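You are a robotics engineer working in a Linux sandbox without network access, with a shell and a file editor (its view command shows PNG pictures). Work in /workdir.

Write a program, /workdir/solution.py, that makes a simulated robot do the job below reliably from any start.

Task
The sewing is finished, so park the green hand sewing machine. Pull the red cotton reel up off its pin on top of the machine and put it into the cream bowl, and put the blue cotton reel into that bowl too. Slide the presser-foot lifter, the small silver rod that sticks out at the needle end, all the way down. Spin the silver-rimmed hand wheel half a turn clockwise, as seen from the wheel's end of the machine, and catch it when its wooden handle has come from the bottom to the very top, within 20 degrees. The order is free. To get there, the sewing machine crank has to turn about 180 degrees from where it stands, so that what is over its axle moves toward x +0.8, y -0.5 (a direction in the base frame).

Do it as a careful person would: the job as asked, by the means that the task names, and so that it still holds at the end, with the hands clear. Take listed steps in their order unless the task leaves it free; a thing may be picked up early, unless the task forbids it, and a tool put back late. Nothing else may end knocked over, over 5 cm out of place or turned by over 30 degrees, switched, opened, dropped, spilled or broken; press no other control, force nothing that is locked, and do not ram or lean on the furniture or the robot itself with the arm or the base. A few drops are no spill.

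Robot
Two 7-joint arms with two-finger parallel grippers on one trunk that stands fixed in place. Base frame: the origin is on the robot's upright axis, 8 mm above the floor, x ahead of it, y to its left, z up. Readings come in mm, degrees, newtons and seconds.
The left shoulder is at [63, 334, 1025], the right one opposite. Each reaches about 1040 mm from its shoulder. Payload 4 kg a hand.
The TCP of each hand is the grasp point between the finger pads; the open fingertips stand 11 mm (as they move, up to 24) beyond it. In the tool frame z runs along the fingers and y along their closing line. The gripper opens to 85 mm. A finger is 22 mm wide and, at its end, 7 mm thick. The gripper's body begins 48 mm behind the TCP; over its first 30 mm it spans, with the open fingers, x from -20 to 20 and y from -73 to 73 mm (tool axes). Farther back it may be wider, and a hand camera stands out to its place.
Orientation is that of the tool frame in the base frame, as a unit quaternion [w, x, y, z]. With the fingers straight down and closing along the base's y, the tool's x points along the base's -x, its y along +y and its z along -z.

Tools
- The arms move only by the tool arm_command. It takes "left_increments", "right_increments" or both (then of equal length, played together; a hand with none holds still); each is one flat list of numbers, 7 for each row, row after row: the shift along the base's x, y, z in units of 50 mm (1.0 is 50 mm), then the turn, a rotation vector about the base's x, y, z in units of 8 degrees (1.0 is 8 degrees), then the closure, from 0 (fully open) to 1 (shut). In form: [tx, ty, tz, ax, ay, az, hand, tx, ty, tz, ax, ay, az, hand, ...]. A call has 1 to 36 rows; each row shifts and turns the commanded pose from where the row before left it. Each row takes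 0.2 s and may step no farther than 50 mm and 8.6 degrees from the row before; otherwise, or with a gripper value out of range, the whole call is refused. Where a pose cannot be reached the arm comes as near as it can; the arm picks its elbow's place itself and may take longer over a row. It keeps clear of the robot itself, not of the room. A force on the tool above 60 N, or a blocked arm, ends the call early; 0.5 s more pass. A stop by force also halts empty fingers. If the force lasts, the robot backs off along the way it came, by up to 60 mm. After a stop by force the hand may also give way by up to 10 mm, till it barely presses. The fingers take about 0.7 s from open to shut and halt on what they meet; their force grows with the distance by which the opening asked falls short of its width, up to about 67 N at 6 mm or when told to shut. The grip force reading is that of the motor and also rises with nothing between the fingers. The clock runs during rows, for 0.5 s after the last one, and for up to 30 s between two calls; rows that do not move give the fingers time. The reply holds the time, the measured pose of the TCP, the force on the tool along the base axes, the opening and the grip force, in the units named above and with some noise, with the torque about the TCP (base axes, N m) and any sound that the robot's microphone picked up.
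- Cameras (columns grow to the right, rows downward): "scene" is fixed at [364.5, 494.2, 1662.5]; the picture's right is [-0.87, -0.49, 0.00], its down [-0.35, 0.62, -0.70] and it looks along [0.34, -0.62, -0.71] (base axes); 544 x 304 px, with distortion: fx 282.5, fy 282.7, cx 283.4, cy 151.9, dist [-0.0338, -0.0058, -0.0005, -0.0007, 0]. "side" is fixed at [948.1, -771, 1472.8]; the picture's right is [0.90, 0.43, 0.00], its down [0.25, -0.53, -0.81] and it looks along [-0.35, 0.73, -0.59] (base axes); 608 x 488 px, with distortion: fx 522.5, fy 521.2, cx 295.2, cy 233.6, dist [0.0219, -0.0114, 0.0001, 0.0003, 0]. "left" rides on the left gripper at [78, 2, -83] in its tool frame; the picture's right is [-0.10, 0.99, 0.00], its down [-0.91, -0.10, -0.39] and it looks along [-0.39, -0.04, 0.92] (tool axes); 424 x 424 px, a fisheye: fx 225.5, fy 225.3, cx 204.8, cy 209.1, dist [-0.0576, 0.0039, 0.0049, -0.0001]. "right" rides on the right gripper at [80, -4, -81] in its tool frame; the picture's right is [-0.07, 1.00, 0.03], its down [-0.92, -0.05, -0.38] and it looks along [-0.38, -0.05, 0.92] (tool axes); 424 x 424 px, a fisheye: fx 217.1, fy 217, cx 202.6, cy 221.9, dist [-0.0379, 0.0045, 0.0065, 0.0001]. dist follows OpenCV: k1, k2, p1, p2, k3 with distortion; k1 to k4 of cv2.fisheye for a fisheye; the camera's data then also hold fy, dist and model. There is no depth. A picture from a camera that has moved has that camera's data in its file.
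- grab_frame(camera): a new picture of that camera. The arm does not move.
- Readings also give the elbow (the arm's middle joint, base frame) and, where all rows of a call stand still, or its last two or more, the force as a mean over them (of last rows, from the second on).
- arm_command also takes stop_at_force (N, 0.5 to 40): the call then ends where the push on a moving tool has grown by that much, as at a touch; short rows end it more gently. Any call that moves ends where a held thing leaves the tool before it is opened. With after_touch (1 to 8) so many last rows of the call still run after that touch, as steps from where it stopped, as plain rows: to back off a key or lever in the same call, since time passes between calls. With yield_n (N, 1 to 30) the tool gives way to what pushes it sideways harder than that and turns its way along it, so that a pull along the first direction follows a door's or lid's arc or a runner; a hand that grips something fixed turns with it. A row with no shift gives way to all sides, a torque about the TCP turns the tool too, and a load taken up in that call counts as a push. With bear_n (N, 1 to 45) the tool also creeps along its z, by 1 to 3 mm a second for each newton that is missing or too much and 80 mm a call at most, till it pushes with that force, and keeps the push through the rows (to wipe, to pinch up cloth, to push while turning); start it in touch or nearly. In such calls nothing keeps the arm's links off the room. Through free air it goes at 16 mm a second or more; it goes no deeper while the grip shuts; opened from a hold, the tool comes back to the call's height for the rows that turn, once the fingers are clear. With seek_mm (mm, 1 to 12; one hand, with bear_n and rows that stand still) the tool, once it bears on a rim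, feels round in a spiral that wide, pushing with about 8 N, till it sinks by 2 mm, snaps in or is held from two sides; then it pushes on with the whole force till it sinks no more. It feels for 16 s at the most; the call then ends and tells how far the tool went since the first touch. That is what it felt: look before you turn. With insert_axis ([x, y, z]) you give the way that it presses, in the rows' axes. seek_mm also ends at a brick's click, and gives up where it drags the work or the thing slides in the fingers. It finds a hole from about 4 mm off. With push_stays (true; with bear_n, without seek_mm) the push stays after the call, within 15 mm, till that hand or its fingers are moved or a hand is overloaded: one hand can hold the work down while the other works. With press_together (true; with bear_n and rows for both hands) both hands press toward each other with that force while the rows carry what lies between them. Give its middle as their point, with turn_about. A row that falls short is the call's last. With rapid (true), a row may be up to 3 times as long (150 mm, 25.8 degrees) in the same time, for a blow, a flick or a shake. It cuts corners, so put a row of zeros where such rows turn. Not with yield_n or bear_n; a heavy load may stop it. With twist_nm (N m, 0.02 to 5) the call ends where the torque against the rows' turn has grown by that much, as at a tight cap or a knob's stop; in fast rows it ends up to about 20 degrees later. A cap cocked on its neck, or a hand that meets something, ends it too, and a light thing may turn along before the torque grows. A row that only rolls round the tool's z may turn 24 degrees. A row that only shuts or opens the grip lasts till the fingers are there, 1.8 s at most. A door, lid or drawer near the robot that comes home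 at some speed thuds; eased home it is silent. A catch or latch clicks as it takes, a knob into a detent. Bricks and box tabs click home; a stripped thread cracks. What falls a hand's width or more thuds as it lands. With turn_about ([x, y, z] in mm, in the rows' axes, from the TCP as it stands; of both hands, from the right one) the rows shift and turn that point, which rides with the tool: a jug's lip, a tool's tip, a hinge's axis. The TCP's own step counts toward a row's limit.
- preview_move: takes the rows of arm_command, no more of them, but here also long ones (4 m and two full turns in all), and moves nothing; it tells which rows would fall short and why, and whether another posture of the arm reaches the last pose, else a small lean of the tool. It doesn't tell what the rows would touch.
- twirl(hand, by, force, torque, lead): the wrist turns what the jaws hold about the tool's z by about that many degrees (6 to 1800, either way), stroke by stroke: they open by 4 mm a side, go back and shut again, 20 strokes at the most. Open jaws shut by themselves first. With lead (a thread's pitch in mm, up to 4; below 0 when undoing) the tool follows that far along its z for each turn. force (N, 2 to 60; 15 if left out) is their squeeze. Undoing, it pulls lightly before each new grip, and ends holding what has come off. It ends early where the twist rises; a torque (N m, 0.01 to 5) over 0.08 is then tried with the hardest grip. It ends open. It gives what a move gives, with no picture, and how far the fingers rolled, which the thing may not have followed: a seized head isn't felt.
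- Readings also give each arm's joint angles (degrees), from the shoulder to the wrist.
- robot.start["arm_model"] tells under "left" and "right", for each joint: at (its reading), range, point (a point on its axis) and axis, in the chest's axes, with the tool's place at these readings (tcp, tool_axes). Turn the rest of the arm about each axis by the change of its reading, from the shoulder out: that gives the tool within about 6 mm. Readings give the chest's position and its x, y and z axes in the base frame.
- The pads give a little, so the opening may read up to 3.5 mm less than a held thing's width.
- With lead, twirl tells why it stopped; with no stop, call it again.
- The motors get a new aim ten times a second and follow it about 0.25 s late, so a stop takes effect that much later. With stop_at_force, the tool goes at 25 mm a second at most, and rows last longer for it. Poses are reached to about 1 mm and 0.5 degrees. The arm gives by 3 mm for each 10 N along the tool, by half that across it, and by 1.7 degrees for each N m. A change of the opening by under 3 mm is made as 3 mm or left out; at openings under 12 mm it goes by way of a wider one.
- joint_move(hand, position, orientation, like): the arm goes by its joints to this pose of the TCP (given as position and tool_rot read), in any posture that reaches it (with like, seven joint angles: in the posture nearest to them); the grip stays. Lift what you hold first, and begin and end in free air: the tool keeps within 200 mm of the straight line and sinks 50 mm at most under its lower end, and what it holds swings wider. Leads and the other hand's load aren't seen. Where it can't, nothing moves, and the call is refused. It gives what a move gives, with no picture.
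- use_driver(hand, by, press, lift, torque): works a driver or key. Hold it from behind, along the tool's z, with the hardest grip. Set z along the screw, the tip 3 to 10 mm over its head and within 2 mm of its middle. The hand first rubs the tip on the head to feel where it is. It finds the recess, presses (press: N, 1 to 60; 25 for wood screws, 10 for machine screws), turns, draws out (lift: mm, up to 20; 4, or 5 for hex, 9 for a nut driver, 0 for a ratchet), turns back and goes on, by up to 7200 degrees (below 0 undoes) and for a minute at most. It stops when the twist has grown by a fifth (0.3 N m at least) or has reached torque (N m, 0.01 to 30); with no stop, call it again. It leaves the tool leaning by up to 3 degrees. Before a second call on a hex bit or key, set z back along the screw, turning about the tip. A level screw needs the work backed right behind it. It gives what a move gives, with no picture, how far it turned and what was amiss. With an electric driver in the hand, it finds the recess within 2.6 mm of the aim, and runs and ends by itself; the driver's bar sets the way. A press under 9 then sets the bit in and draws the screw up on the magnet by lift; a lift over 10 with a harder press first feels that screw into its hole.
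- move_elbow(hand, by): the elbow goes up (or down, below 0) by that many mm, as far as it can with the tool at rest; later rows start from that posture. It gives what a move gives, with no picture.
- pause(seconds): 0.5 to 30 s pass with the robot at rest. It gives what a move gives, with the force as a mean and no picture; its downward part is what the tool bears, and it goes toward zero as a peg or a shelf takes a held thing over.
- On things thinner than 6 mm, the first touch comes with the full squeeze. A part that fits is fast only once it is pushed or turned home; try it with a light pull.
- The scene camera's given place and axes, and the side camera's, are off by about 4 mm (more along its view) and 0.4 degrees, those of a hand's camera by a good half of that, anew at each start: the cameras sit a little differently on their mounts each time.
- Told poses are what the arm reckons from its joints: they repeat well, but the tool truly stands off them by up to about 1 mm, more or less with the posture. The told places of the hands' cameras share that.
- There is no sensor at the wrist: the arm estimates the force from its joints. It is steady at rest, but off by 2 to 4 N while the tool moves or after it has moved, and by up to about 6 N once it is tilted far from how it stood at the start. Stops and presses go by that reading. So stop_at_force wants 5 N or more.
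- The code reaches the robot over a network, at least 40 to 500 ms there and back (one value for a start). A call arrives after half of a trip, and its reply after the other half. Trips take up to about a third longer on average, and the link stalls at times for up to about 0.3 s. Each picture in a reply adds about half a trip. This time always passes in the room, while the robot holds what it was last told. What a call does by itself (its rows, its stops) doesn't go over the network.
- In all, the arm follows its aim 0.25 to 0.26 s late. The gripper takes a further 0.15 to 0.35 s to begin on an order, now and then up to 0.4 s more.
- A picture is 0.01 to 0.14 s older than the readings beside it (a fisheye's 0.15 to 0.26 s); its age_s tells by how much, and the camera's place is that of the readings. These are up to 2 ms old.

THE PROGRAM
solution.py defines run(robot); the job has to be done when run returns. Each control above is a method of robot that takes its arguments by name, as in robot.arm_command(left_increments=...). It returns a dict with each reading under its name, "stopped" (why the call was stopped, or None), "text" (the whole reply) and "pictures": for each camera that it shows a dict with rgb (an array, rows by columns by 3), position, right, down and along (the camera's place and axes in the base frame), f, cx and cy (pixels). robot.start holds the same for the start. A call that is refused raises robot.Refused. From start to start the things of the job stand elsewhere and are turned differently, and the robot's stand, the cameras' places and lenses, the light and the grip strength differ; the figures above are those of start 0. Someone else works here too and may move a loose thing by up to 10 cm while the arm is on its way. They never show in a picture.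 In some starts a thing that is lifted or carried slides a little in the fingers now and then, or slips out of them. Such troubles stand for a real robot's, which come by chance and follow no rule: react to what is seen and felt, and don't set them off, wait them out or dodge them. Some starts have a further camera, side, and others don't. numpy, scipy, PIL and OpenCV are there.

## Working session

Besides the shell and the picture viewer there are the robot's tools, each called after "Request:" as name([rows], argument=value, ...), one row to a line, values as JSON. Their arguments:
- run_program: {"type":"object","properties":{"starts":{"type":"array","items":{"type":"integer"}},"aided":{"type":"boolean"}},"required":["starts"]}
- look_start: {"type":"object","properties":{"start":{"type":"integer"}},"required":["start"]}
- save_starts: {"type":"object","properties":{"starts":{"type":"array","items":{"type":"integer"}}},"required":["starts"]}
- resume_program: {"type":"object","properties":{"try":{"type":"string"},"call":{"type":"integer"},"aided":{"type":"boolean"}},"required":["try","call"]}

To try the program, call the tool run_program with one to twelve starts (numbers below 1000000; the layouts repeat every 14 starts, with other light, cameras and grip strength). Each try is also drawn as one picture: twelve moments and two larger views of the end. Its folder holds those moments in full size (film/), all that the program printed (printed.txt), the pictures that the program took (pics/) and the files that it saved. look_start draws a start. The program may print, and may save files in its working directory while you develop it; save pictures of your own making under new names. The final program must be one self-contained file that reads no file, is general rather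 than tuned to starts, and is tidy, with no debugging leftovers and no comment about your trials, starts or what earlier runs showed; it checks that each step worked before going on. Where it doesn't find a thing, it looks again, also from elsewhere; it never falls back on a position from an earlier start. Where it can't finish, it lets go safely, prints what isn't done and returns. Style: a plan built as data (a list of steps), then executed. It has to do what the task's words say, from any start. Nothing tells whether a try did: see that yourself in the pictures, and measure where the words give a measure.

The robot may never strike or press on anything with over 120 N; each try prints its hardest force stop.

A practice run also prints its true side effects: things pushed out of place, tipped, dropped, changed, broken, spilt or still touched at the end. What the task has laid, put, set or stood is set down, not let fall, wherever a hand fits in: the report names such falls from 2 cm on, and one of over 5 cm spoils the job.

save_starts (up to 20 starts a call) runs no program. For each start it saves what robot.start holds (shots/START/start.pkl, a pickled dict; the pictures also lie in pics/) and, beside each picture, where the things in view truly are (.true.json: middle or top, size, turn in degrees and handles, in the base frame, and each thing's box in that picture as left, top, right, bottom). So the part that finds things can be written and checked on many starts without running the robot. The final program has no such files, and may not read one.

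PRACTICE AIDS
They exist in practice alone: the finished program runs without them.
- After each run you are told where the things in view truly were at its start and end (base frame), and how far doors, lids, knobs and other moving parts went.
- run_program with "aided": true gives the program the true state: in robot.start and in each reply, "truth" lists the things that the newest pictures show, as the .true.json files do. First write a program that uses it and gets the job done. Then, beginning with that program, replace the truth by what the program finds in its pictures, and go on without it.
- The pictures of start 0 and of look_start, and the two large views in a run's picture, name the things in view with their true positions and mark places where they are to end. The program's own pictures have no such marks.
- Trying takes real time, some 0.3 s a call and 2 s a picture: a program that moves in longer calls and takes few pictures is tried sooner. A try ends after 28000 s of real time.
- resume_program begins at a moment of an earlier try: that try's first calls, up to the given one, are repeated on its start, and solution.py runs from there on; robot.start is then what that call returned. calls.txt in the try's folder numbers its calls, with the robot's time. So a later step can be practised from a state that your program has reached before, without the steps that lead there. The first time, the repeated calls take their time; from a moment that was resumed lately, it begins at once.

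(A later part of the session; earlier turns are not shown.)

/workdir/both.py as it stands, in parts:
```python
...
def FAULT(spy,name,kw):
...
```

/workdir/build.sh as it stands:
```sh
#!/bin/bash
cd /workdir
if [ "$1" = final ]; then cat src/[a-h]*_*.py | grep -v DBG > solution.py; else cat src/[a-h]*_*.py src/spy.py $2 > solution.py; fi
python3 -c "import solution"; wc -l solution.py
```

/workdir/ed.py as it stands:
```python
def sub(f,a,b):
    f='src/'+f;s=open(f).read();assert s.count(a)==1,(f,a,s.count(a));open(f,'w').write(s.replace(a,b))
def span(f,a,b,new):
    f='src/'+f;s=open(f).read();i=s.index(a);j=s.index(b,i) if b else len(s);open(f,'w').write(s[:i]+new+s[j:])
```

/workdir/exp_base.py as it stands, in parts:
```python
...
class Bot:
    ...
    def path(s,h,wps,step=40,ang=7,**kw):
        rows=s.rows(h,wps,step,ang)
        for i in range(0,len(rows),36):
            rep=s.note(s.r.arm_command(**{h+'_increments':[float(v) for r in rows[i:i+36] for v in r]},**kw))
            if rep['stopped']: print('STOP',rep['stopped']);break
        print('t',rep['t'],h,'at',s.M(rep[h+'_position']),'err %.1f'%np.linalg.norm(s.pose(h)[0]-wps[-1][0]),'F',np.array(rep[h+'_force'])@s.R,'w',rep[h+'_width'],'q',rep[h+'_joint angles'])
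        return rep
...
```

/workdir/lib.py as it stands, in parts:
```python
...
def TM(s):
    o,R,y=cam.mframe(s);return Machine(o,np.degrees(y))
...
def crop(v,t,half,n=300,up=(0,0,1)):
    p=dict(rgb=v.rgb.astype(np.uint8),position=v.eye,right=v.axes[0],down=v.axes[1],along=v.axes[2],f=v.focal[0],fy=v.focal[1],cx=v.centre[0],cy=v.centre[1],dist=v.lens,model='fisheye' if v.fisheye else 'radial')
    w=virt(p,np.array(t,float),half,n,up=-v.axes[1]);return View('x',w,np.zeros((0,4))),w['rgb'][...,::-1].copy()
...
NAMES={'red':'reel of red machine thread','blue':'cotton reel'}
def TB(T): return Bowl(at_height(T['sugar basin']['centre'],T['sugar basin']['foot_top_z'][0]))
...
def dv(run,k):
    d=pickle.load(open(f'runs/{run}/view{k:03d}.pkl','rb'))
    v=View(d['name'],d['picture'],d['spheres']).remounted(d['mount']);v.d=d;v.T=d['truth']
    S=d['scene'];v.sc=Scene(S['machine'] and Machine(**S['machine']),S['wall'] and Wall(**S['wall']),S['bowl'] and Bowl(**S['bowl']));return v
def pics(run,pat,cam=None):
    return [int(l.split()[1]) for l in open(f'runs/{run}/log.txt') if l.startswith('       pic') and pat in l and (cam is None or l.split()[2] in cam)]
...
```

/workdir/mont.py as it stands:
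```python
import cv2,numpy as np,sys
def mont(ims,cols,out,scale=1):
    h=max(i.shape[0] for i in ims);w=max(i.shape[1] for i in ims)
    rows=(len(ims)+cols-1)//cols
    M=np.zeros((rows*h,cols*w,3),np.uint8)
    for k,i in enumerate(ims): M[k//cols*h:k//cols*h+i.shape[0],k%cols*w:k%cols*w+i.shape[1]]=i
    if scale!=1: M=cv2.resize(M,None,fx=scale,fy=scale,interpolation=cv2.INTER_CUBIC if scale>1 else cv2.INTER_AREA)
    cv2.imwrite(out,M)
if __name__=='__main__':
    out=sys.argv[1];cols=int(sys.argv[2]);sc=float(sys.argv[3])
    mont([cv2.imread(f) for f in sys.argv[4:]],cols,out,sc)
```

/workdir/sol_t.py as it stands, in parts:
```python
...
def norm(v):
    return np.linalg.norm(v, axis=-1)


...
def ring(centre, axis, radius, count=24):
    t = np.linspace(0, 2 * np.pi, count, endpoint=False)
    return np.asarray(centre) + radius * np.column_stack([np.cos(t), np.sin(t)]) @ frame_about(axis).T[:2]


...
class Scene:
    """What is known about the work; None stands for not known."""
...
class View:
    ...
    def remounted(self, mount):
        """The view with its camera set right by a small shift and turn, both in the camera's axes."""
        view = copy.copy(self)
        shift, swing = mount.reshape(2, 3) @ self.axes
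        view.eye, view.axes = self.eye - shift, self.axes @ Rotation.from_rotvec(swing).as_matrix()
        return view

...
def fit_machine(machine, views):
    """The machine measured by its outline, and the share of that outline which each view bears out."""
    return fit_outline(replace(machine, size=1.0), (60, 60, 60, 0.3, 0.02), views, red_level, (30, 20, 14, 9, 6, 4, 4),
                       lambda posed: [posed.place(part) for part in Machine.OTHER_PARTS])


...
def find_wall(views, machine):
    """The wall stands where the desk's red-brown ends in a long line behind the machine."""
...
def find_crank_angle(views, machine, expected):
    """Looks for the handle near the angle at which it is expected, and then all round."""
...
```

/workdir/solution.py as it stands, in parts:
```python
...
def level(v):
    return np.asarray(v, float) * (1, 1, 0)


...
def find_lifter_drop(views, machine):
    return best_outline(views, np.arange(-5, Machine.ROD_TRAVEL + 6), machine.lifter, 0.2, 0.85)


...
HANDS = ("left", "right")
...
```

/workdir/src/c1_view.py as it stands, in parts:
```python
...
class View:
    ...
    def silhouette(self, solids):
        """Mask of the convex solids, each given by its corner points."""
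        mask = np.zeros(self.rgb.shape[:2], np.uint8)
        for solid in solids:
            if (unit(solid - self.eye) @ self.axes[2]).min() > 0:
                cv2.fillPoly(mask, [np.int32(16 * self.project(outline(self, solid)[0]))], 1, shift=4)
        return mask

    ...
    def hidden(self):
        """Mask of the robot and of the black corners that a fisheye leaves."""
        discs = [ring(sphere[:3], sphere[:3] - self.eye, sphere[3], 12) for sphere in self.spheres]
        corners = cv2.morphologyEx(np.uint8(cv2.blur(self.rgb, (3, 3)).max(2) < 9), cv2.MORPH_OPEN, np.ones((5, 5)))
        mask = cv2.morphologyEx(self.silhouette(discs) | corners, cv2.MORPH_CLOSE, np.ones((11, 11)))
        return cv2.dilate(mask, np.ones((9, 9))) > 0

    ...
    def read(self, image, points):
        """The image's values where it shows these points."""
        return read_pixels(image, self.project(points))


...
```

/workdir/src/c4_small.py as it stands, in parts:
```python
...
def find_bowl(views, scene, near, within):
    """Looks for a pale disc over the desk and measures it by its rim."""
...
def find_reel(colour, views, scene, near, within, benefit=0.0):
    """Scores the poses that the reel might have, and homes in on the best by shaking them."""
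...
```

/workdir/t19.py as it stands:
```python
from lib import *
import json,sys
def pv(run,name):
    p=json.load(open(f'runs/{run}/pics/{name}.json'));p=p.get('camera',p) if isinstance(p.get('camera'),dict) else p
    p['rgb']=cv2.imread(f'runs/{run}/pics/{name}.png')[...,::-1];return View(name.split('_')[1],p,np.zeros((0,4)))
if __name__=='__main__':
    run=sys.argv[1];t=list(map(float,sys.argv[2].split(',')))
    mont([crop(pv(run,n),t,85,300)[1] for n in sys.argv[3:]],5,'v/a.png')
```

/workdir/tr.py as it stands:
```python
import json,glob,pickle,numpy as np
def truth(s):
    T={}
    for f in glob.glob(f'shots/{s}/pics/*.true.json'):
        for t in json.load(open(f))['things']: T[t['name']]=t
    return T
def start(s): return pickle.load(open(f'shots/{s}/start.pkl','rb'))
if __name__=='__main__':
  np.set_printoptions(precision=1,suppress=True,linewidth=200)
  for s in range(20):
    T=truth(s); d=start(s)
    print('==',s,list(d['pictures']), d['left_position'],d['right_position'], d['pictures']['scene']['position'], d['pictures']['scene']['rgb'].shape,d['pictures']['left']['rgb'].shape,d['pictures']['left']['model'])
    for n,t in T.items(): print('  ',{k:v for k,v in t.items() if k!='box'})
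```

Request:
run_program(starts=[4200,4201,4202,4203,4204,4205,4213])

```text
start 4200: the program ran to its end; ended at 288 s after 135 calls; force stops 0; side effects: none; picture: runs/019_start4200/film.png
truly, at the start (base frame, mm): reel of red machine thread middle [772.0, -255.0, 1005.0], turned -30.0 degrees; sugar basin middle [658.0, 193.0, 777.0], turned -152.0 degrees; cotton reel middle [640.0, -54.0, 772.0], turned -18.0 degrees; presser foot lifter middle [906.0, -71.0, 873.0], slid to 0.2 (shut 0.0, open 27.0); sewing machine crank middle [696.0, -374.0, 950.0], turned to 0.0 degrees (shut 0.0, open 360.0)
truly, at the end (base frame, mm): reel of red machine thread middle [667.0, 198.0, 774.0], turned 21.0 degrees; sugar basin middle [655.0, 191.0, 777.0], turned -152.0 degrees; cotton reel middle [644.0, 179.0, 782.0], turned -43.0 degrees; presser foot lifter middle [906.0, -71.0, 846.0], slid to 27.0 (shut 0.0, open 27.0); sewing machine crank middle [696.0, -374.0, 963.0], turned to 179.7 degrees (shut 0.0, open 360.0)
truly, parts that move: presser foot lifter slides from 0 (shut) to 27 (open) mm: 0.2 at the start, -0 to 27 on the way, 27 at the end; sewing machine crank turns from 0 (shut) to 360 (open) degrees: 0 at the start, 0 to 179.7 on the way, 179.7 at the end; needle bar slides from 0 (shut) to 30 (open) mm: 2 at the start, 2 to 27.7 on the way, 27.7 at the end; sewing table scrap drawer slides from 0 (shut) to 352 (open) mm: 52.6 at the start, 52.6 to 52.6 on the way, 52.6 at the end; sewing table thread drawer slides from 0 (shut) to 352 (open) mm: 54.8 at the start, 54.8 to 54.8 on the way, 54.8 at the end; sewing table button drawer slides from 0 (shut) to 352 (open) mm: 0 at the start, 0 to 0 on the way, 0 at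 the end
The sewing machine is parked.

start 4201: the program ran to its end; ended at 291 s after 132 calls; force stops 0; side effects: none; picture: runs/019_start4201/film.png
truly, at the start (base frame, mm): reel of red machine thread middle [687.0, -375.0, 1012.0], turned -3.0 degrees; sugar basin middle [571.0, 73.0, 784.0], turned 175.0 degrees; cotton reel middle [573.0, -163.0, 779.0], turned 8.0 degrees; presser foot lifter middle [830.0, -198.0, 880.0], slid to 0.2 (shut 0.0, open 27.0); sewing machine crank middle [605.0, -490.0, 957.0], turned to 0.0 degrees (shut 0.0, open 360.0)
truly, at the end (base frame, mm): reel of red machine thread middle [581.0, 73.0, 780.0], turned 31.0 degrees; sugar basin middle [567.0, 72.0, 784.0], turned 176.0 degrees; cotton reel middle [550.0, 73.0, 789.0], turned -5.0 degrees; presser foot lifter middle [830.0, -198.0, 853.0], slid to 27.0 (shut 0.0, open 27.0); sewing machine crank middle [605.0, -490.0, 969.0], turned to 177.9 degrees (shut 0.0, open 360.0)
truly, parts that move: presser foot lifter slides from 0 (shut) to 27 (open) mm: 0.2 at the start, -0 to 27 on the way, 27 at the end; sewing machine crank turns from 0 (shut) to 360 (open) degrees: 0 at the start, -0.2 to 177.9 on the way, 177.9 at the end; needle bar slides from 0 (shut) to 30 (open) mm: 2 at the start, 2 to 23.6 on the way, 3.6 at the end; sewing table scrap drawer slides from 0 (shut) to 352 (open) mm: 0 at the start, 0 to 0 on the way, 0 at the end; sewing table button drawer slides from 0 (shut) to 352 (open) mm: 0 at the start, 0 to 0 on the way, 0 at the end
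The sewing machine is parked.

start 4202: the program ran to its end; ended at 411 s after 162 calls; force stops 0; side effects: none; picture: runs/019_start4202/film.png
truly, at the start (base frame, mm): reel of red machine thread middle [886.0, 340.0, 1007.0], turned -61.0 degrees; sugar basin middle [568.0, 484.0, 779.0], turned 57.0 degrees; cotton reel middle [656.0, 376.0, 774.0], turned 40.0 degrees; presser foot lifter middle [827.0, 560.0, 875.0], slid to 0.2 (shut 0.0, open 27.0); sewing machine crank middle [931.0, 206.0, 952.0], turned to 0.0 degrees (shut 0.0, open 360.0)
truly, at the end (base frame, mm): reel of red machine thread middle [577.0, 471.0, 777.0], turned -100.0 degrees; sugar basin middle [566.0, 483.0, 779.0], turned 58.0 degrees; cotton reel middle [554.0, 491.0, 782.0], turned -16.0 degrees; presser foot lifter middle [827.0, 560.0, 848.0], slid to 27.0 (shut 0.0, open 27.0); sewing machine crank middle [930.0, 206.0, 964.0], turned to 175.3 degrees (shut 0.0, open 360.0)
truly, parts that move: presser foot lifter slides from 0 (shut) to 27 (open) mm: 0.2 at the start, 0.2 to 27 on the way, 27 at the end; sewing machine crank turns from 0 (shut) to 360 (open) degrees: 0 at the start, 0 to 175.3 on the way, 175.3 at the end; needle bar slides from 0 (shut) to 30 (open) mm: 2 at the start, 2 to 27.8 on the way, 27.3 at the end; sewing table button drawer slides from 0 (shut) to 352 (open) mm: 0 at the start, 0 to 0 on the way, 0 at the end; sewing table thread drawer slides from 0 (shut) to 352 (open) mm: 0 at the start, 0 to 0 on the way, 0 at the end
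The sewing machine is parked.

start 4203: the program ran to its end; ended at 295 s after 132 calls; force stops 0; side effects: none; picture: runs/019_start4203/film.png
truly, at the start (base frame, mm): reel of red machine thread middle [656.0, 666.0, 1007.0], turned -6.0 degrees; sugar basin middle [241.0, 588.0, 778.0], turned 135.0 degrees; cotton reel middle [446.0, 554.0, 774.0], turned 84.0 degrees; presser foot lifter middle [477.0, 808.0, 874.0], slid to 0.2 (shut 0.0, open 27.0); sewing machine crank middle [771.0, 585.0, 951.0], turned to 0.0 degrees (shut 0.0, open 360.0); quilt patch middle [31.0, 661.0, 756.0], its own corners [[-59.0, 591.0, 756.0], [97.0, 572.0, 758.0], [118.0, 727.0, 758.0], [-37.0, 746.0, 757.0]], 100% lying open
truly, at the end (base frame, mm): reel of red machine thread middle [249.0, 576.0, 775.0], turned -40.0 degrees; sugar basin middle [239.0, 588.0, 778.0], turned 136.0 degrees; cotton reel middle [227.0, 598.0, 782.0], turned 179.0 degrees; presser foot lifter middle [477.0, 808.0, 847.0], slid to 27.0 (shut 0.0, open 27.0); sewing machine crank middle [771.0, 585.0, 964.0], turned to 180.0 degrees (shut 0.0, open 360.0)
truly, parts that move: presser foot lifter slides from 0 (shut) to 27 (open) mm: 0.2 at the start, -0 to 27 on the way, 27 at the end; sewing machine crank turns from 0 (shut) to 360 (open) degrees: 0 at the start, 0 to 180 on the way, 180 at the end; needle bar slides from 0 (shut) to 30 (open) mm: 2 at the start, 2 to 27.7 on the way, 27.7 at the end; sewing table scrap drawer slides from 0 (shut) to 352 (open) mm: 0 at the start, 0 to 0 on the way, 0 at the end; sewing table button drawer slides from 0 (shut) to 352 (open) mm: 0 at the start, 0 to 0 on the way, 0 at the end; sewing table thread drawer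 slides from 0 (shut) to 352 (open) mm: 0 at the start, 0 to 0 on the way, 0 at the end
The sewing machine is parked.

start 4204: the program ran to its end; ended at 323 s after 153 calls; force stops 0; side effects: none; picture: runs/019_start4204/film.png
truly, at the start (base frame, mm): reel of red machine thread middle [858.0, 246.0, 1012.0], turned -58.0 degrees; sugar basin middle [546.0, 374.0, 783.0], turned 31.0 degrees; cotton reel middle [620.0, 276.0, 779.0], turned 33.0 degrees; presser foot lifter middle [796.0, 465.0, 879.0], slid to 0.2 (shut 0.0, open 27.0); sewing machine crank middle [904.0, 112.0, 956.0], turned to 0.0 degrees (shut 0.0, open 360.0)
truly, at the end (base frame, mm): reel of red machine thread middle [544.0, 358.0, 781.0], turned -118.0 degrees; sugar basin middle [546.0, 374.0, 783.0], turned 31.0 degrees; cotton reel middle [543.0, 388.0, 786.0], turned -41.0 degrees; presser foot lifter middle [796.0, 465.0, 853.0], slid to 27.0 (shut 0.0, open 27.0); sewing machine crank middle [904.0, 112.0, 969.0], turned to 180.5 degrees (shut 0.0, open 360.0)
truly, parts that move: presser foot lifter slides from 0 (shut) to 27 (open) mm: 0.2 at the start, 0.1 to 27 on the way, 27 at the end; sewing machine crank turns from 0 (shut) to 360 (open) degrees: 0 at the start, 0 to 180.5 on the way, 180.5 at the end; needle bar slides from 0 (shut) to 30 (open) mm: 2 at the start, 2 to 27.8 on the way, 27.7 at the end; sewing table button drawer slides from 0 (shut) to 352 (open) mm: 0 at the start, 0 to 0 on the way, 0 at the end; sewing table scrap drawer slides from 0 (shut) to 352 (open) mm: 0 at the start, 0 to 0 on the way, 0 at the end; sewing table thread drawer slides from 0 (shut) to 352 (open) mm: 60.8 at the start, 60.8 to 60.8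 on the way, 60.8 at the end
The sewing machine is parked.

start 4205: the program ran to its end; ended at 330 s after 164 calls; force stops 0; side effects: none; picture: runs/019_start4205/film.png
truly, at the start (base frame, mm): reel of red machine thread middle [735.0, -638.0, 1019.0], turned 89.0 degrees; sugar basin middle [794.0, -150.0, 790.0], turned 28.0 degrees; cotton reel middle [539.0, -387.0, 786.0], turned 13.0 degrees; presser foot lifter middle [869.0, -454.0, 887.0], slid to 0.2 (shut 0.0, open 27.0); sewing machine crank middle [659.0, -757.0, 963.0], turned to 0.0 degrees (shut 0.0, open 360.0)
truly, at the end (base frame, mm): reel of red machine thread middle [803.0, -153.0, 787.0], turned 98.0 degrees; sugar basin middle [790.0, -151.0, 790.0], turned 28.0 degrees; cotton reel middle [772.0, -154.0, 799.0], turned -22.0 degrees; presser foot lifter middle [869.0, -454.0, 860.0], slid to 27.0 (shut 0.0, open 27.0); sewing machine crank middle [658.0, -757.0, 976.0], turned to 177.5 degrees (shut 0.0, open 360.0)
truly, parts that move: presser foot lifter slides from 0 (shut) to 27 (open) mm: 0.2 at the start, 0.2 to 27 on the way, 27 at the end; sewing machine crank turns from 0 (shut) to 360 (open) degrees: 0 at the start, 0 to 177.5 on the way, 177.5 at the end; needle bar slides from 0 (shut) to 30 (open) mm: 2 at the start, 2 to 27.6 on the way, 27.6 at the end; sewing table scrap drawer slides from 0 (shut) to 352 (open) mm: 0 at the start, 0 to 0 on the way, 0 at the end; sewing table button drawer slides from 0 (shut) to 352 (open) mm: 48.3 at the start, 48.3 to 48.3 on the way, 48.3 at the end; sewing table thread drawer slides from 0 (shut) to 352 (open) mm: 0 at the start, 0 to 0 on the way, 0 at the end
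put the blue reel into the bowl: the blue reel is not where it was
The sewing machine is parked.

start 4213: the program ran to its end; ended at 368 s after 173 calls; force stops 0; side effects: none; picture: runs/019_start4213/film.png
truly, at the start (base frame, mm): reel of red machine thread middle [522.0, 709.0, 1014.0], turned 41.0 degrees; sugar basin middle [103.0, 594.0, 785.0], turned -85.0 degrees; cotton reel middle [328.0, 609.0, 781.0], turned 75.0 degrees; presser foot lifter middle [344.0, 851.0, 881.0], slid to 0.2 (shut 0.0, open 27.0); sewing machine crank middle [636.0, 627.0, 958.0], turned to 0.0 degrees (shut 0.0, open 360.0)
truly, at the end (base frame, mm): reel of red machine thread middle [116.0, 588.0, 782.0], turned 36.0 degrees; sugar basin middle [103.0, 594.0, 785.0], turned -85.0 degrees; cotton reel middle [91.0, 605.0, 790.0], turned 168.0 degrees; presser foot lifter middle [344.0, 851.0, 855.0], slid to 27.0 (shut 0.0, open 27.0); sewing machine crank middle [636.0, 627.0, 971.0], turned to 178.1 degrees (shut 0.0, open 360.0)
truly, parts that move: presser foot lifter slides from 0 (shut) to 27 (open) mm: 0.2 at the start, 0.1 to 27 on the way, 27 at the end; sewing machine crank turns from 0 (shut) to 360 (open) degrees: 0 at the start, 0 to 178.1 on the way, 178.1 at the end; needle bar slides from 0 (shut) to 30 (open) mm: 2 at the start, 2 to 27.6 on the way, 27.6 at the end; sewing table scrap drawer slides from 0 (shut) to 352 (open) mm: 0 at the start, 0 to 0 on the way, 0 at the end; sewing table button drawer slides from 0 (shut) to 352 (open) mm: 0 at the start, 0 to 0 on the way, 0 at the end; sewing table thread drawer slides from 0 (shut) to 352 (open) mm: 28.5 at the start, 28.5 to 28.5 on the way, 28.5 at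 the end
turn the hand wheel until its handle is on top: the wheel's handle is not to be seen
The sewing machine is parked.
```

```bash
cd /workdir && for s in 4205 4213; do ls runs/019_start$s/pics | grep png | tr '\n' ' ' | sed 's/.png//g'; echo; done; python3 - <<'E'
from t19 import *
N=lambda r:sorted(os.path.basename(p)[:-4] for p in glob.glob(f'runs/{r}/pics/*.png'))
def lab(im,t): cv2.putText(im,t,(3,14),0,.5,(0,255,255));return im
r='019_start4205';a=[lab(cv2.resize(cv2.imread(f'runs/{r}/pics/{n}.png'),(250,250)),n) for n in N(r)[4:8]+N(r)[13:17]+N(r)[19:21]+N(r)[23:25]]
r='019_start4213';b=[lab(crop(pv(r,n),(675,598,965),120,250)[1],n) for n in N(r)[25:] if 'side' not in n and 'scene' not in n]
mont(a+b,6,'v/a.png')
E
```

```text
000_left 000_right 000_scene 000_side 006_left 011_right 013_scene 015_side 021_right 025_right 035_right 039_right 047_right 050_right 058_right 062_right 068_scene 070_side 072_left 074_right 078_right 082_right 084_scene 086_side 090_right 096_right 099_right 109_right 113_right 120_right 123_right 129_right 131_scene 133_side 136_right 150_right 155_right 157_scene 159_side 164_right 188_right 193_right 
000_left 000_right 000_scene 000_side 006_left 010_left 012_scene 014_side 020_left 024_left 034_left 038_left 046_left 049_left 051_scene 053_side 058_left 062_left 068_left 072_left 081_left 085_left 092_left 095_left 097_scene 099_side 103_left 107_left 111_left 113_scene 115_side 118_left 132_left 137_left 139_scene 141_side 146_left 171_left 175_left 178_scene 180_side 182_left 184_right 187_left 191_left 193_scene 195_side 198_left 
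```

View /workdir/v/a.png

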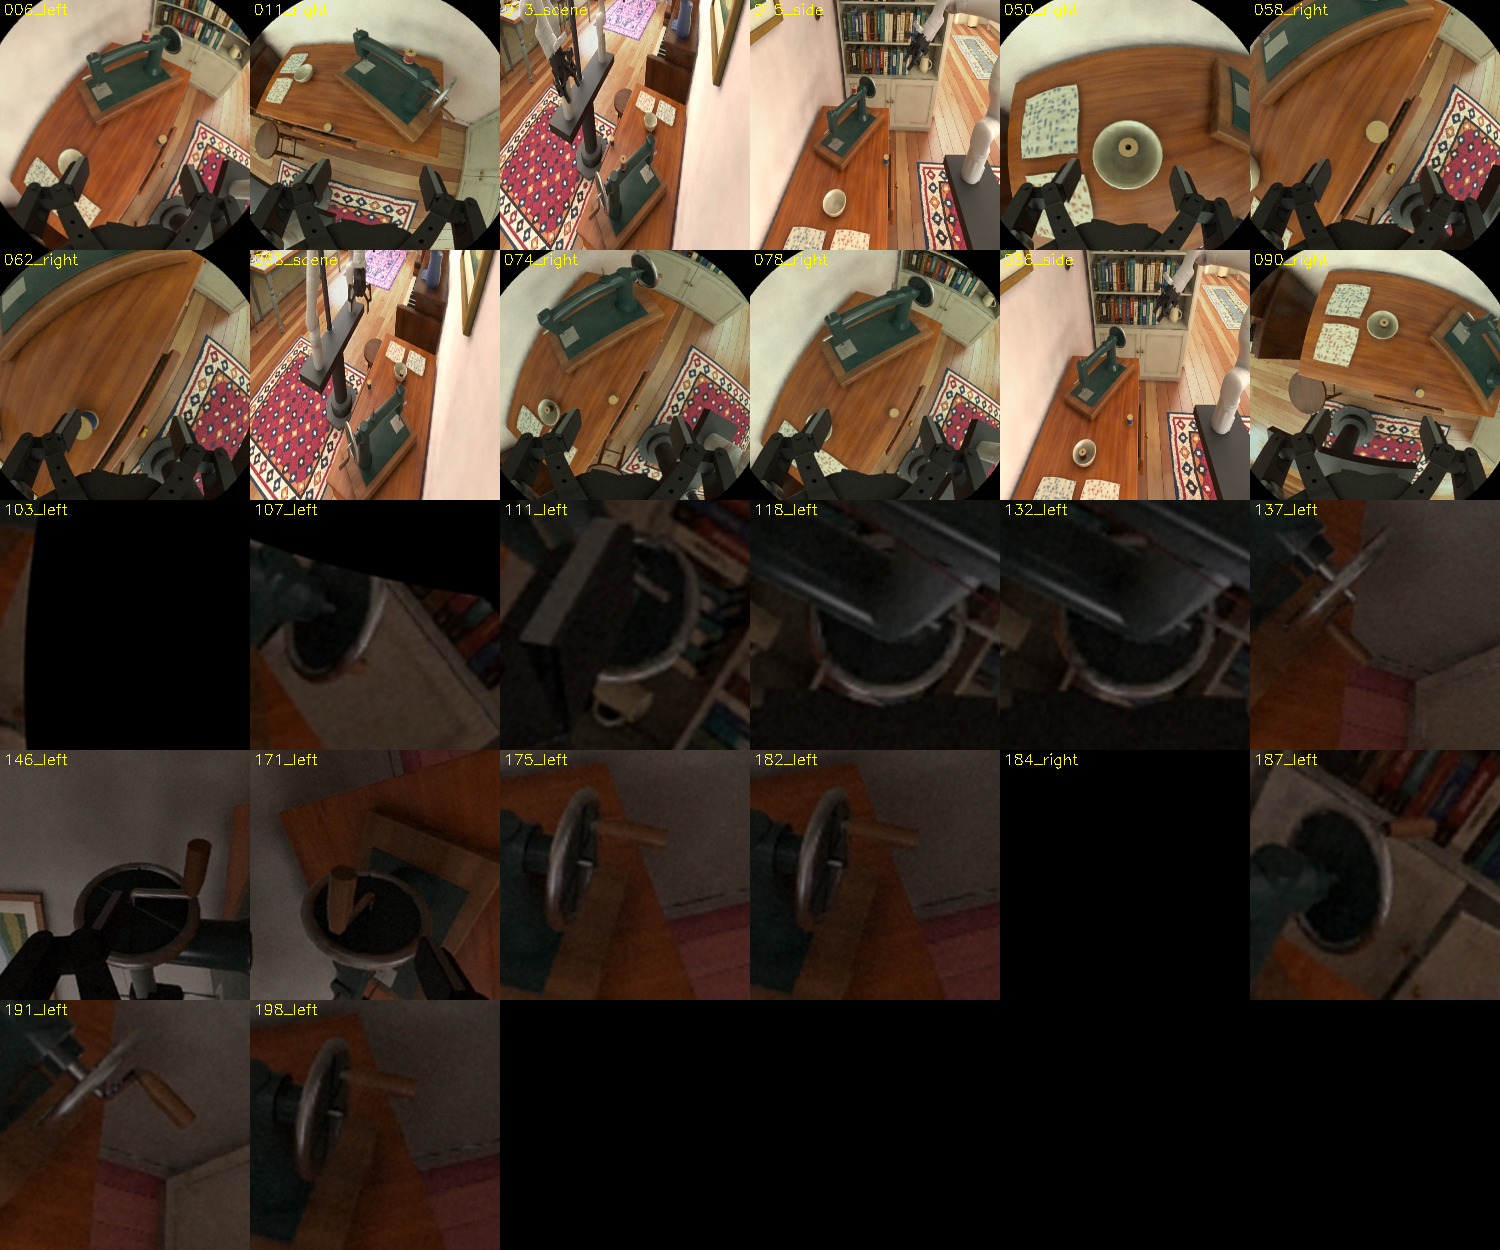

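```bash
cd /workdir && python3 - <<'E'
from t19 import *
rows=[]
for d in glob.glob('shots/*')+glob.glob('runs/01[59]_*'):
    rows.append((os.path.basename(d),[int(np.median(cv2.imread(f)[100:300,100:324].max(2))) for c in ('left','right','scene','side') for f in glob.glob(f'{d}/pics/000_{c}.png')]))
rows=[r for r in rows if r[1]];rows.sort(key=lambda r:min(r[1][:2]));print(len(rows),rows[:12],rows[-3:])
r='019_start4213'
fit=fit_machine(TM(13),[pv(r,n) for n in '006_left 010_left 000_scene 000_side 000_left'.split()]);print(fit.thing,fit.shares*100,TM(13))
g=lambda s:[pv(r,n).remounted(fit.mounts[n[4:]]) for n in s.split()]
sc=Scene(fit.thing);vs=g('006_left 010_left 012_scene 014_side');sc.wall=find_wall(vs,sc.machine);import lib
sc.bowl=find_bowl(vs,sc,sc.middle,620);print(sc.wall,sc.bowl,lib.DBG)
for c,v,near,w in (('red',vs,sc.machine.origin,10),('blue',vs,np.array([328,609,0]),40),('red',g('020_left'),sc.machine.origin,140),('red',g('024_left'),sc.machine.origin,140),('red',g('046_left 049_left'),sc.bowl.origin,42),('blue',g('051_scene 053_side 058_left 062_left'),sc.middle,620),('blue',g('068_left'),np.array([328,609,0]),140),('blue',g('072_left'),np.array([328,609,0]),140),('blue',g('092_left 095_left'),sc.bowl.origin,42),('red',g('092_left 095_left'),sc.bowl.origin,42)):
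    x=find_reel(c,v,sc,near,w);print(c,len(v),x and x.centre,'%.2f'%lib.DBG)
for s,e in (('137_left 146_left',0),('171_left 175_left',180),('171_left',180),('198_left',180),('191_left',180)): print(s,find_crank_angle(g(s),sc.machine,e),'%.2f'%lib.DBG.max())
mont([np.uint8(np.clip(np.nan_to_num(v.colours)[...,::-1]*150,0,255)) for v in g('006_left 010_left 020_left 068_left 092_left 171_left')],3,'v/a.png')
E
```

```text
74 [('019_start4213', [69, 172, 115, 104]), ('35', [171, 105, 120, 69]), ('900019', [116, 144, 126, 171]), ('20', [116, 139, 123, 194]), ('26', [117, 127, 122, 106]), ('15', [118, 137, 151, 128]), ('900015', [119, 162, 137, 119]), ('12', [119, 176, 120, 137]), ('900017', [120, 165, 139, 93]), ('30', [149, 121, 118, 153]), ('019_start4200', [137, 121, 125, 156]), ('900016', [122, 141, 85, 106])] [('50011', [194, 203, 151, 107]), ('19', [220, 210, 133, 128]), ('23', [227, 211, 168, 164])]
Machine(origin=array([522.6, 709.6, 759.4]), yaw=np.float64(144.47594734513814), size=np.float64(0.995052166024891)) [96.1 97.1 96.6 96.2 90. ] Machine(origin=array([521.9, 708.8, 759.9]), yaw=np.float64(144.37193481145763), size=1.0)
Wall(point=array([ 503.3, 1022.7,  759.4]), normal=array([-0.1, -1. ,  0. ])) Bowl(origin=array([104.7, 594.3, 758.6]), yaw=np.float64(-0.00010755907338387522), size=np.float64(1.019183989499686)) [np.float64(0.992816005096636), np.float64(0.9759000729485332)]
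red 4 [ 522.   708.1 1012.1] 0.71
blue 4 [329.6 608.6 780.4] 0.94
red 1 [ 523.3  708.8 1012.1] 1.00
red 1 [ 524.   707.2 1012.1] 1.00
red 2 None 0.54
blue 4 [328.  609.4 780.4] 0.92
blue 1 [330.5 608.6 780.4] 0.95
blue 1 [328.8 607.9 780.4] 0.96
blue 2 [ 95.  603.8 785.3] 0.84
red 2 None 0.65
137_left 146_left -2.0 0.74
171_left 175_left None 0.61
171_left None 0.66
198_left 178.0 0.92
191_left 178.0 0.98
```

View /workdir/v/a.png

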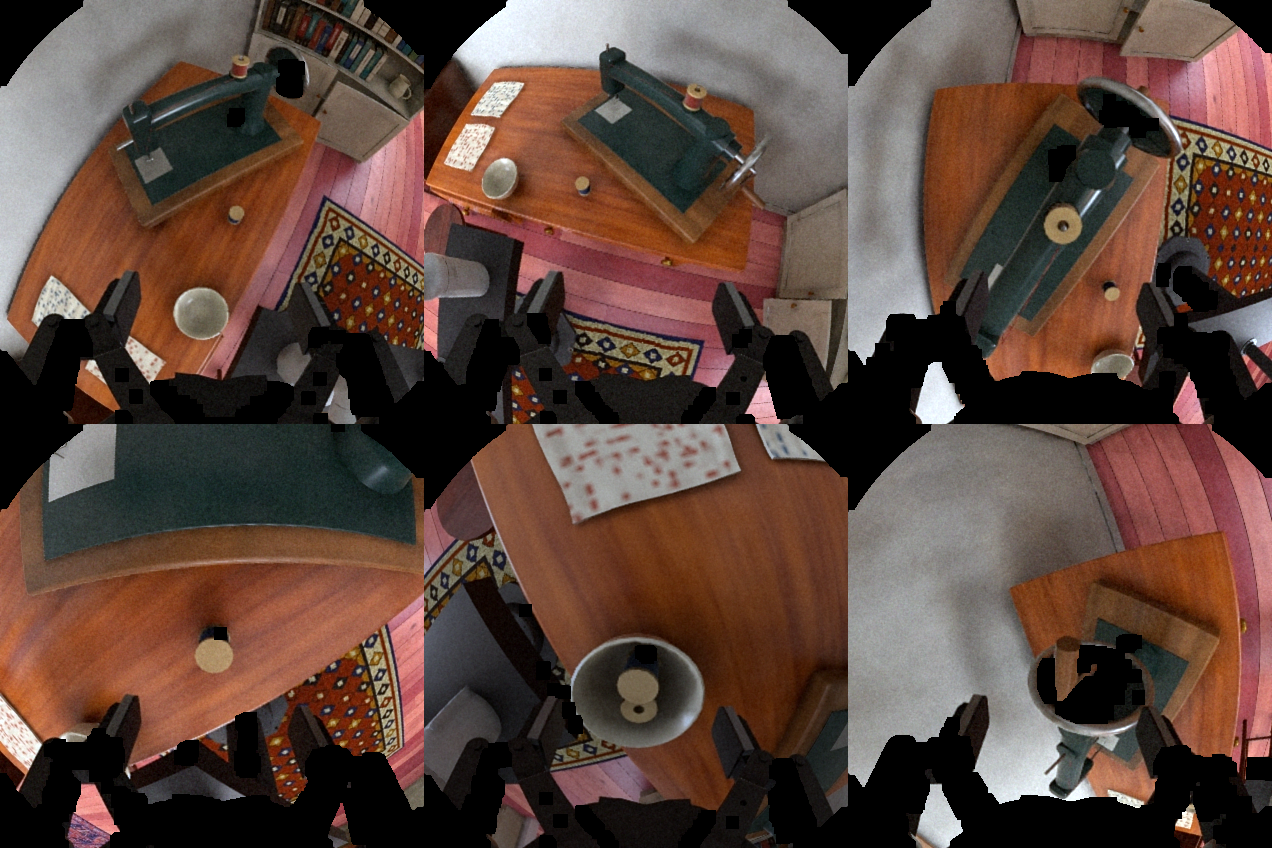

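```bash
cd /workdir && python3 - <<'E'
from ed import *
sub('c1_view.py','''        corners = cv2.morphologyEx(np.uint8(cv2.blur(self.rgb, (3, 3)).max(2) < 9), cv2.MORPH_OPEN, np.ones((5, 5)))
        mask = cv2.morphologyEx(self.silhouette(discs) | corners, cv2.MORPH_CLOSE, np.ones((11, 11)))
''','''        black = cv2.morphologyEx(np.uint8(cv2.blur(self.rgb, (3, 3)).max(2) < 9), cv2.MORPH_OPEN, np.ones((5, 5)))
        corners = norm(np.indices(black.shape[::-1]).T - self.centre) > black.shape[1] / 2
        mask = cv2.morphologyEx(self.silhouette(discs) | (black & corners), cv2.MORPH_CLOSE, np.ones((11, 11)))
''')
E
cat > t23.py <<'E'
from t19 import *
import lib
r='019_start4213'
fit=fit_machine(TM(13),[pv(r,n) for n in '006_left 010_left 000_scene 000_side 000_left'.split()])
g=lambda s:[pv(r,n).remounted(fit.mounts[n[4:]]) for n in s.split()]
sc=Scene(fit.thing);vs=g('006_left 010_left 012_scene 014_side');sc.wall=find_wall(vs,sc.machine)
sc.bowl=find_bowl(vs,sc,sc.middle,620)
for s,e in (('137_left 146_left',0),('171_left 175_left',180),('171_left',180),('175_left',180),('198_left',180)): print(s,find_crank_angle(g(s),sc.machine,e),'%.2f'%lib.DBG.max())
np.set_printoptions(precision=2)
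for c,s in (('red','046_left 049_left'),('blue','092_left 095_left'),('red','092_left 095_left')):
    x=find_reel(c,g(s),sc,sc.bowl.origin,42);print(c,x and x.centre,'%.2f'%lib.DBG);b=find_bowl(g(s),sc,sc.bowl.origin,140);print(' bowl',np.array(lib.DBG))
for v in g('046_left 049_left 092_left'): print(np.nanmedian(v.read(v.tints,ring((113,590,800),Z,9)),0),np.nanmedian(v.read(v.tints,ring((113,590,800),Z,21)),0))
for run in ('010_start15','010_start26','013_start12','010_start19','009_start13'):
    v=dv(run,pics(run,"'put_in_bowl']")[0]);p=np.array(v.T[NAMES['red']]['centre'])+18*Z;print(run,np.nanmedian(v.read(v.tints,ring(p,Z,9)),0),np.nanmedian(v.read(v.tints,ring(p,Z,21)),0))
mont([np.uint8(np.clip(np.nan_to_num(v.colours,nan=.9)[...,::-1]*220,0,255)) for v in g('046_left 049_left 171_left')],3,'v/a.png')
E
python3 t23.py
```

```text
137_left 146_left 0.0 0.96
171_left 175_left 178.0 0.88
171_left 174.0 0.93
175_left 180.0 0.89
198_left 178.0 0.92
red [114.99 589.41 781.64] 0.99
 bowl [0.99 0.99]
blue [ 92.75 604.96 788.38] 0.87
 bowl [0.79 0.96]
red None 0.65
 bowl [0.79 0.96]
[-0.14 -0.36  0.4 ] [-0.09 -0.17 -0.28]
[-0.12 -0.33  0.32] [-0.06 -0.14 -0.4 ]
[-0.13 -0.26 -0.35] [-0.11 -0.17 -1.08]
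010_start15 [-0.13 -0.19 -0.21] [-0.03 -0.05 -0.68]
010_start26 [-0.14 -0.32 -0.19] [-0.08 -0.16 -0.8 ]
013_start12 [-0.12 -0.21  0.  ] [-0.03 -0.07 -0.49]
010_start19 [-0.16 -0.25 -0.11] [-0.09 -0.11 -0.63]
009_start13 [-0.09 -0.3   0.28] [-0.02 -0.09 -0.4 ]
```

View /workdir/v/a.png

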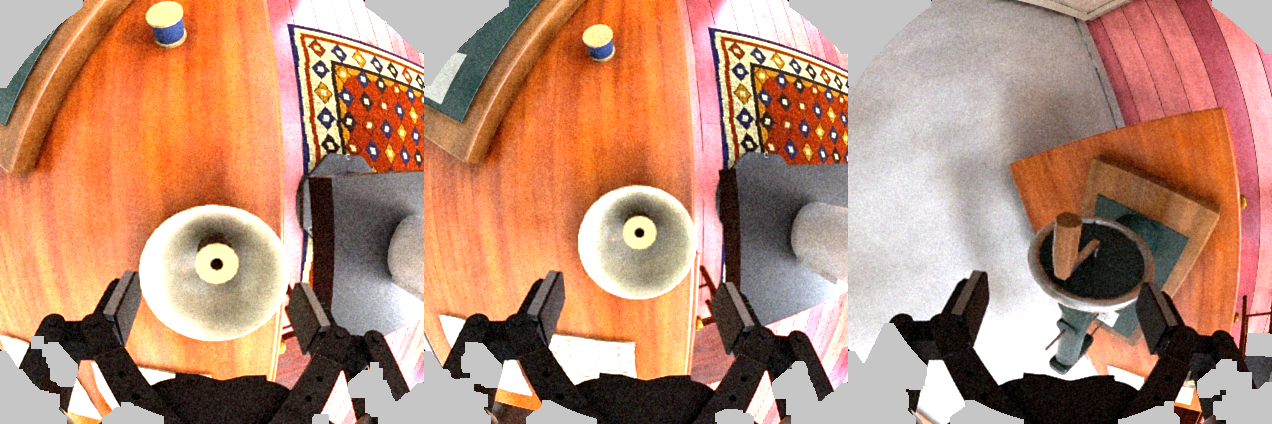

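```bash
cd /workdir && cat > t24.py <<'E'
from lib import *
import lib,sys
for run in sorted(os.path.basename(p) for p in glob.glob('runs/009_*')+glob.glob('runs/01[03]_*'))[int(sys.argv[1])::2]:
    B=[];E=[]
    for k in pics(run,"'track_bowl']",HANDS):
        v=dv(run,k);b=find_bowl([v],v.sc,TB(v.T).origin,140);B.append(np.prod(lib.DBG[-2:]) if b else 0);E.append(norm(level(b.origin-TB(v.T).origin)) if b else 0)
    R=[]
    for k in pics(run,"'reach_for']")[:2]:
        v=dv(run,k);find_reel('red',[v],v.sc,v.sc.machine.origin,140);R.append(lib.DBG)
    k=pics(run,"'crank_up', 'reach_for_handle']")[0];v=dv(run,k);a=find_crank_angle([dv(run,k-3),v],v.sc.machine,0);sa=lib.DBG.max()
    vs=[dv(run,k+1),dv(run,k+2)];b=find_crank_angle(vs,v.sc.machine,180);sb=lib.DBG.max()
    k=pics(run,"lifter']")[-1];d=find_lifter_drop([dv(run,k)],v.sc.machine)
    print(run,'bowl',np.int32(100*np.array(B)),'err %.1f'%max(E),'red %.2f'%min(R),'crank',a,'%.2f'%sa,b,'%.2f'%sb,'lifter',d,flush=True)
E
(python3 t24.py 0 & python3 t24.py 1; wait) | sort; ./build.sh final; awk 'length>120{print FNR": "length}' solution.py; grep -c "DBG\|truth\|FAULT\|pickle" solution.py; cp solution.py solution_v3.py
```

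```text
   0   0  74   0   0  72   0   0  71   0   0  70   0   0  72   0   0  71   0   0  73   0   0  98 100] err 2.4 red 0.90 crank 0.0 0.72 None 0.59 lifter 24.0
009_start11 bowl [ 96  98 100  99] err 1.8 red 1.00 crank 0.0 0.78 None 0.63 lifter 30.0
009_start13 bowl [98 97 98 96] err 2.4 red 1.00 crank 0.0 0.76 0.0 0.74 lifter 29.0
009_start4 bowl [100  99  98  97] err 0.5 red 0.94 crank None 0.41 None 0.55 lifter 28.0
009_start6 bowl [100  98 100 100] err 2.8 red 0.93 crank 4.0 0.59 None 0.56 lifter 26.0
009_start7 bowl [ 99   0  81 100   0  85 100   0  85  99   0  94 100   0  77  81   0  70  81   0  64  80   0   0  66   0   0  65   0   0  70   0   0  66   0   0  70   0   0  74   0   0  84   0   0  73   0   0  67
009_start8 bowl [ 97 100 100  98] err 2.4 red 1.00 crank 2.0 0.75 None 0.63 lifter 30.0
010_start14 bowl [ 98 100 100 100] err 1.8 red 1.00 crank 0.0 0.84 176.0 0.86 lifter 30.0
010_start15 bowl [100 100 100  97] err 1.8 red 0.95 crank 2.0 0.86 178.0 0.78 lifter 25.0
010_start16 bowl [ 96  91 100 100] err 2.3 red 0.93 crank 0.0 0.93 176.0 0.92 lifter 28.0
010_start17 bowl [ 98  99 100  99] err 2.5 red 1.00 crank 4.0 0.91 180.0 0.86 lifter None
010_start19 bowl [ 97 100 100 100] err 1.8 red 1.00 crank 2.0 0.80 178.0 0.80 lifter 29.0
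010_start23 bowl [ 97 100] err 0.8 red 1.00 crank 0.0 0.86 178.0 0.80 lifter None
010_start24 bowl [100 100 100  99] err 1.3 red 0.89 crank 0.0 0.89 178.0 0.79 lifter 25.0
010_start26 bowl [98 87 98 74] err 1.3 red 1.00 crank -2.0 0.94 180.0 0.90 lifter 28.0
010_start7 bowl [98 97] err 2.4 red 0.89 crank -2.0 0.89 180.0 0.82 lifter 25.0
013_start0 bowl [100 100  99  98  98] err 1.1 red 1.00 crank 0.0 0.89 178.0 0.75 lifter 30.0
013_start12 bowl [ 96 100  95  87  96  76] err 2.3 red 0.94 crank 0.0 0.83 176.0 0.90 lifter 27.0
013_start3 bowl [100  99 100 100 100 100] err 1.8 red 1.00 crank 2.0 0.93 None 0.62 lifter 25.0
013_start9 bowl [ 95 100 100  99  97  97] err 1.2 red 1.00 crank 2.0 0.89 176.0 0.86 lifter 30.0
1791 solution.py
0
```

```bash
cd /workdir && for r in 013_start3 009_start13 009_start4; do echo $r; awk '/reach_for_handle/{f=1} f{print}' runs/$r/log.txt | grep "pic\|crank_angle" | cut -c1-100; done
```

```text
013_start3
       pic 25 left ['reach_for_handle', 'overview', 'look_at']
       pic 26 scene ['reach_for_handle', 'confirm_machine', 'fixed_views']
       pic 27 side ['reach_for_handle', 'confirm_machine', 'fixed_views']
       pic 28 left ['turn_wheel', 'crank_up', 'reach_for_handle']
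        find_crank_angle  12.0 2.0 score 0.93 cpu 0.1
       pic 29 left ['turn_wheel', 'crank_up', 'reach_for_handle']
        find_crank_angle  2.0 4.0 score 0.93 cpu 0.1
       pic 30 left ['attempt', 'turn_wheel', 'crank_up']
       pic 31 left ['attempt', 'turn_wheel', 'look_at']
        find_crank_angle  180.0 176.0 score 0.91 cpu 0.1
009_start13
       pic 22 left ['turn_wheel', 'crank_up', 'reach_for_handle']
       pic 23 scene ['reach_for_handle', 'confirm_machine', 'fixed_views']
       pic 24 side ['reach_for_handle', 'confirm_machine', 'fixed_views']
       pic 25 left ['turn_wheel', 'crank_up', 'reach_for_handle']
        find_crank_angle  0.0 4.0 score 0.76 cpu 0.1
       pic 26 left ['attempt', 'turn_wheel', 'crank_up']
       pic 27 left ['attempt', 'turn_wheel', 'look_at']
        find_crank_angle  180.0 178.0 score 0.82 cpu 0.1
009_start4
       pic 22 left ['turn_wheel', 'crank_up', 'reach_for_handle']
       pic 23 scene ['reach_for_handle', 'confirm_machine', 'fixed_views']
       pic 24 side ['reach_for_handle', 'confirm_machine', 'fixed_views']
       pic 25 left ['turn_wheel', 'crank_up', 'reach_for_handle']
        find_crank_angle  -2.0 -12.0 score 0.69 cpu 0.1
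       pic 26 left ['turn_wheel', 'crank_up', 'reach_for_handle']
       pic 27 scene ['reach_for_handle', 'confirm_machine', 'fixed_views']
       pic 28 side ['reach_for_handle', 'confirm_machine', 'fixed_views']
       pic 29 left ['turn_wheel', 'crank_up', 'reach_for_handle']
        find_crank_angle  -12.0 None score 0.47 cpu 0.5
       pic 30 scene ['survey', 'search_machine', 'fixed_views']
       pic 31 side ['survey', 'search_machine', 'fixed_views']
       pic 32 left ['attempt', 'survey', 'search_machine']
       pic 33 right ['attempt', 'survey', 'search_machine']
       pic 34 left ['attempt', 'survey', 'look_at']
       pic 35 right ['attempt', 'survey', 'look_at']
       pic 36 scene ['attempt', 'survey', 'fixed_views']
       pic 37 side ['attempt', 'survey', 'fixed_views']
        find_crank_angle  -12.0 -2.0 score 0.75 cpu 0.0
       pic 38 right ['turn_wheel', 'crank_up', 'reach_for_handle']
       pic 39 scene ['reach_for_handle', 'confirm_machine', 'fixed_views']
       pic 40 side ['reach_for_handle', 'confirm_machine', 'fixed_views']
       pic 41 right ['turn_wheel', 'crank_up', 'reach_for_handle']
        find_crank_angle  -2.0 2.0 score 0.71 cpu 0.1
       pic 42 right ['attempt', 'turn_wheel', 'crank_up']
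       pic 43 right ['attempt', 'turn_wheel', 'look_at']
        find_crank_angle  180.0 176.0 score 0.84 cpu 0.1
```

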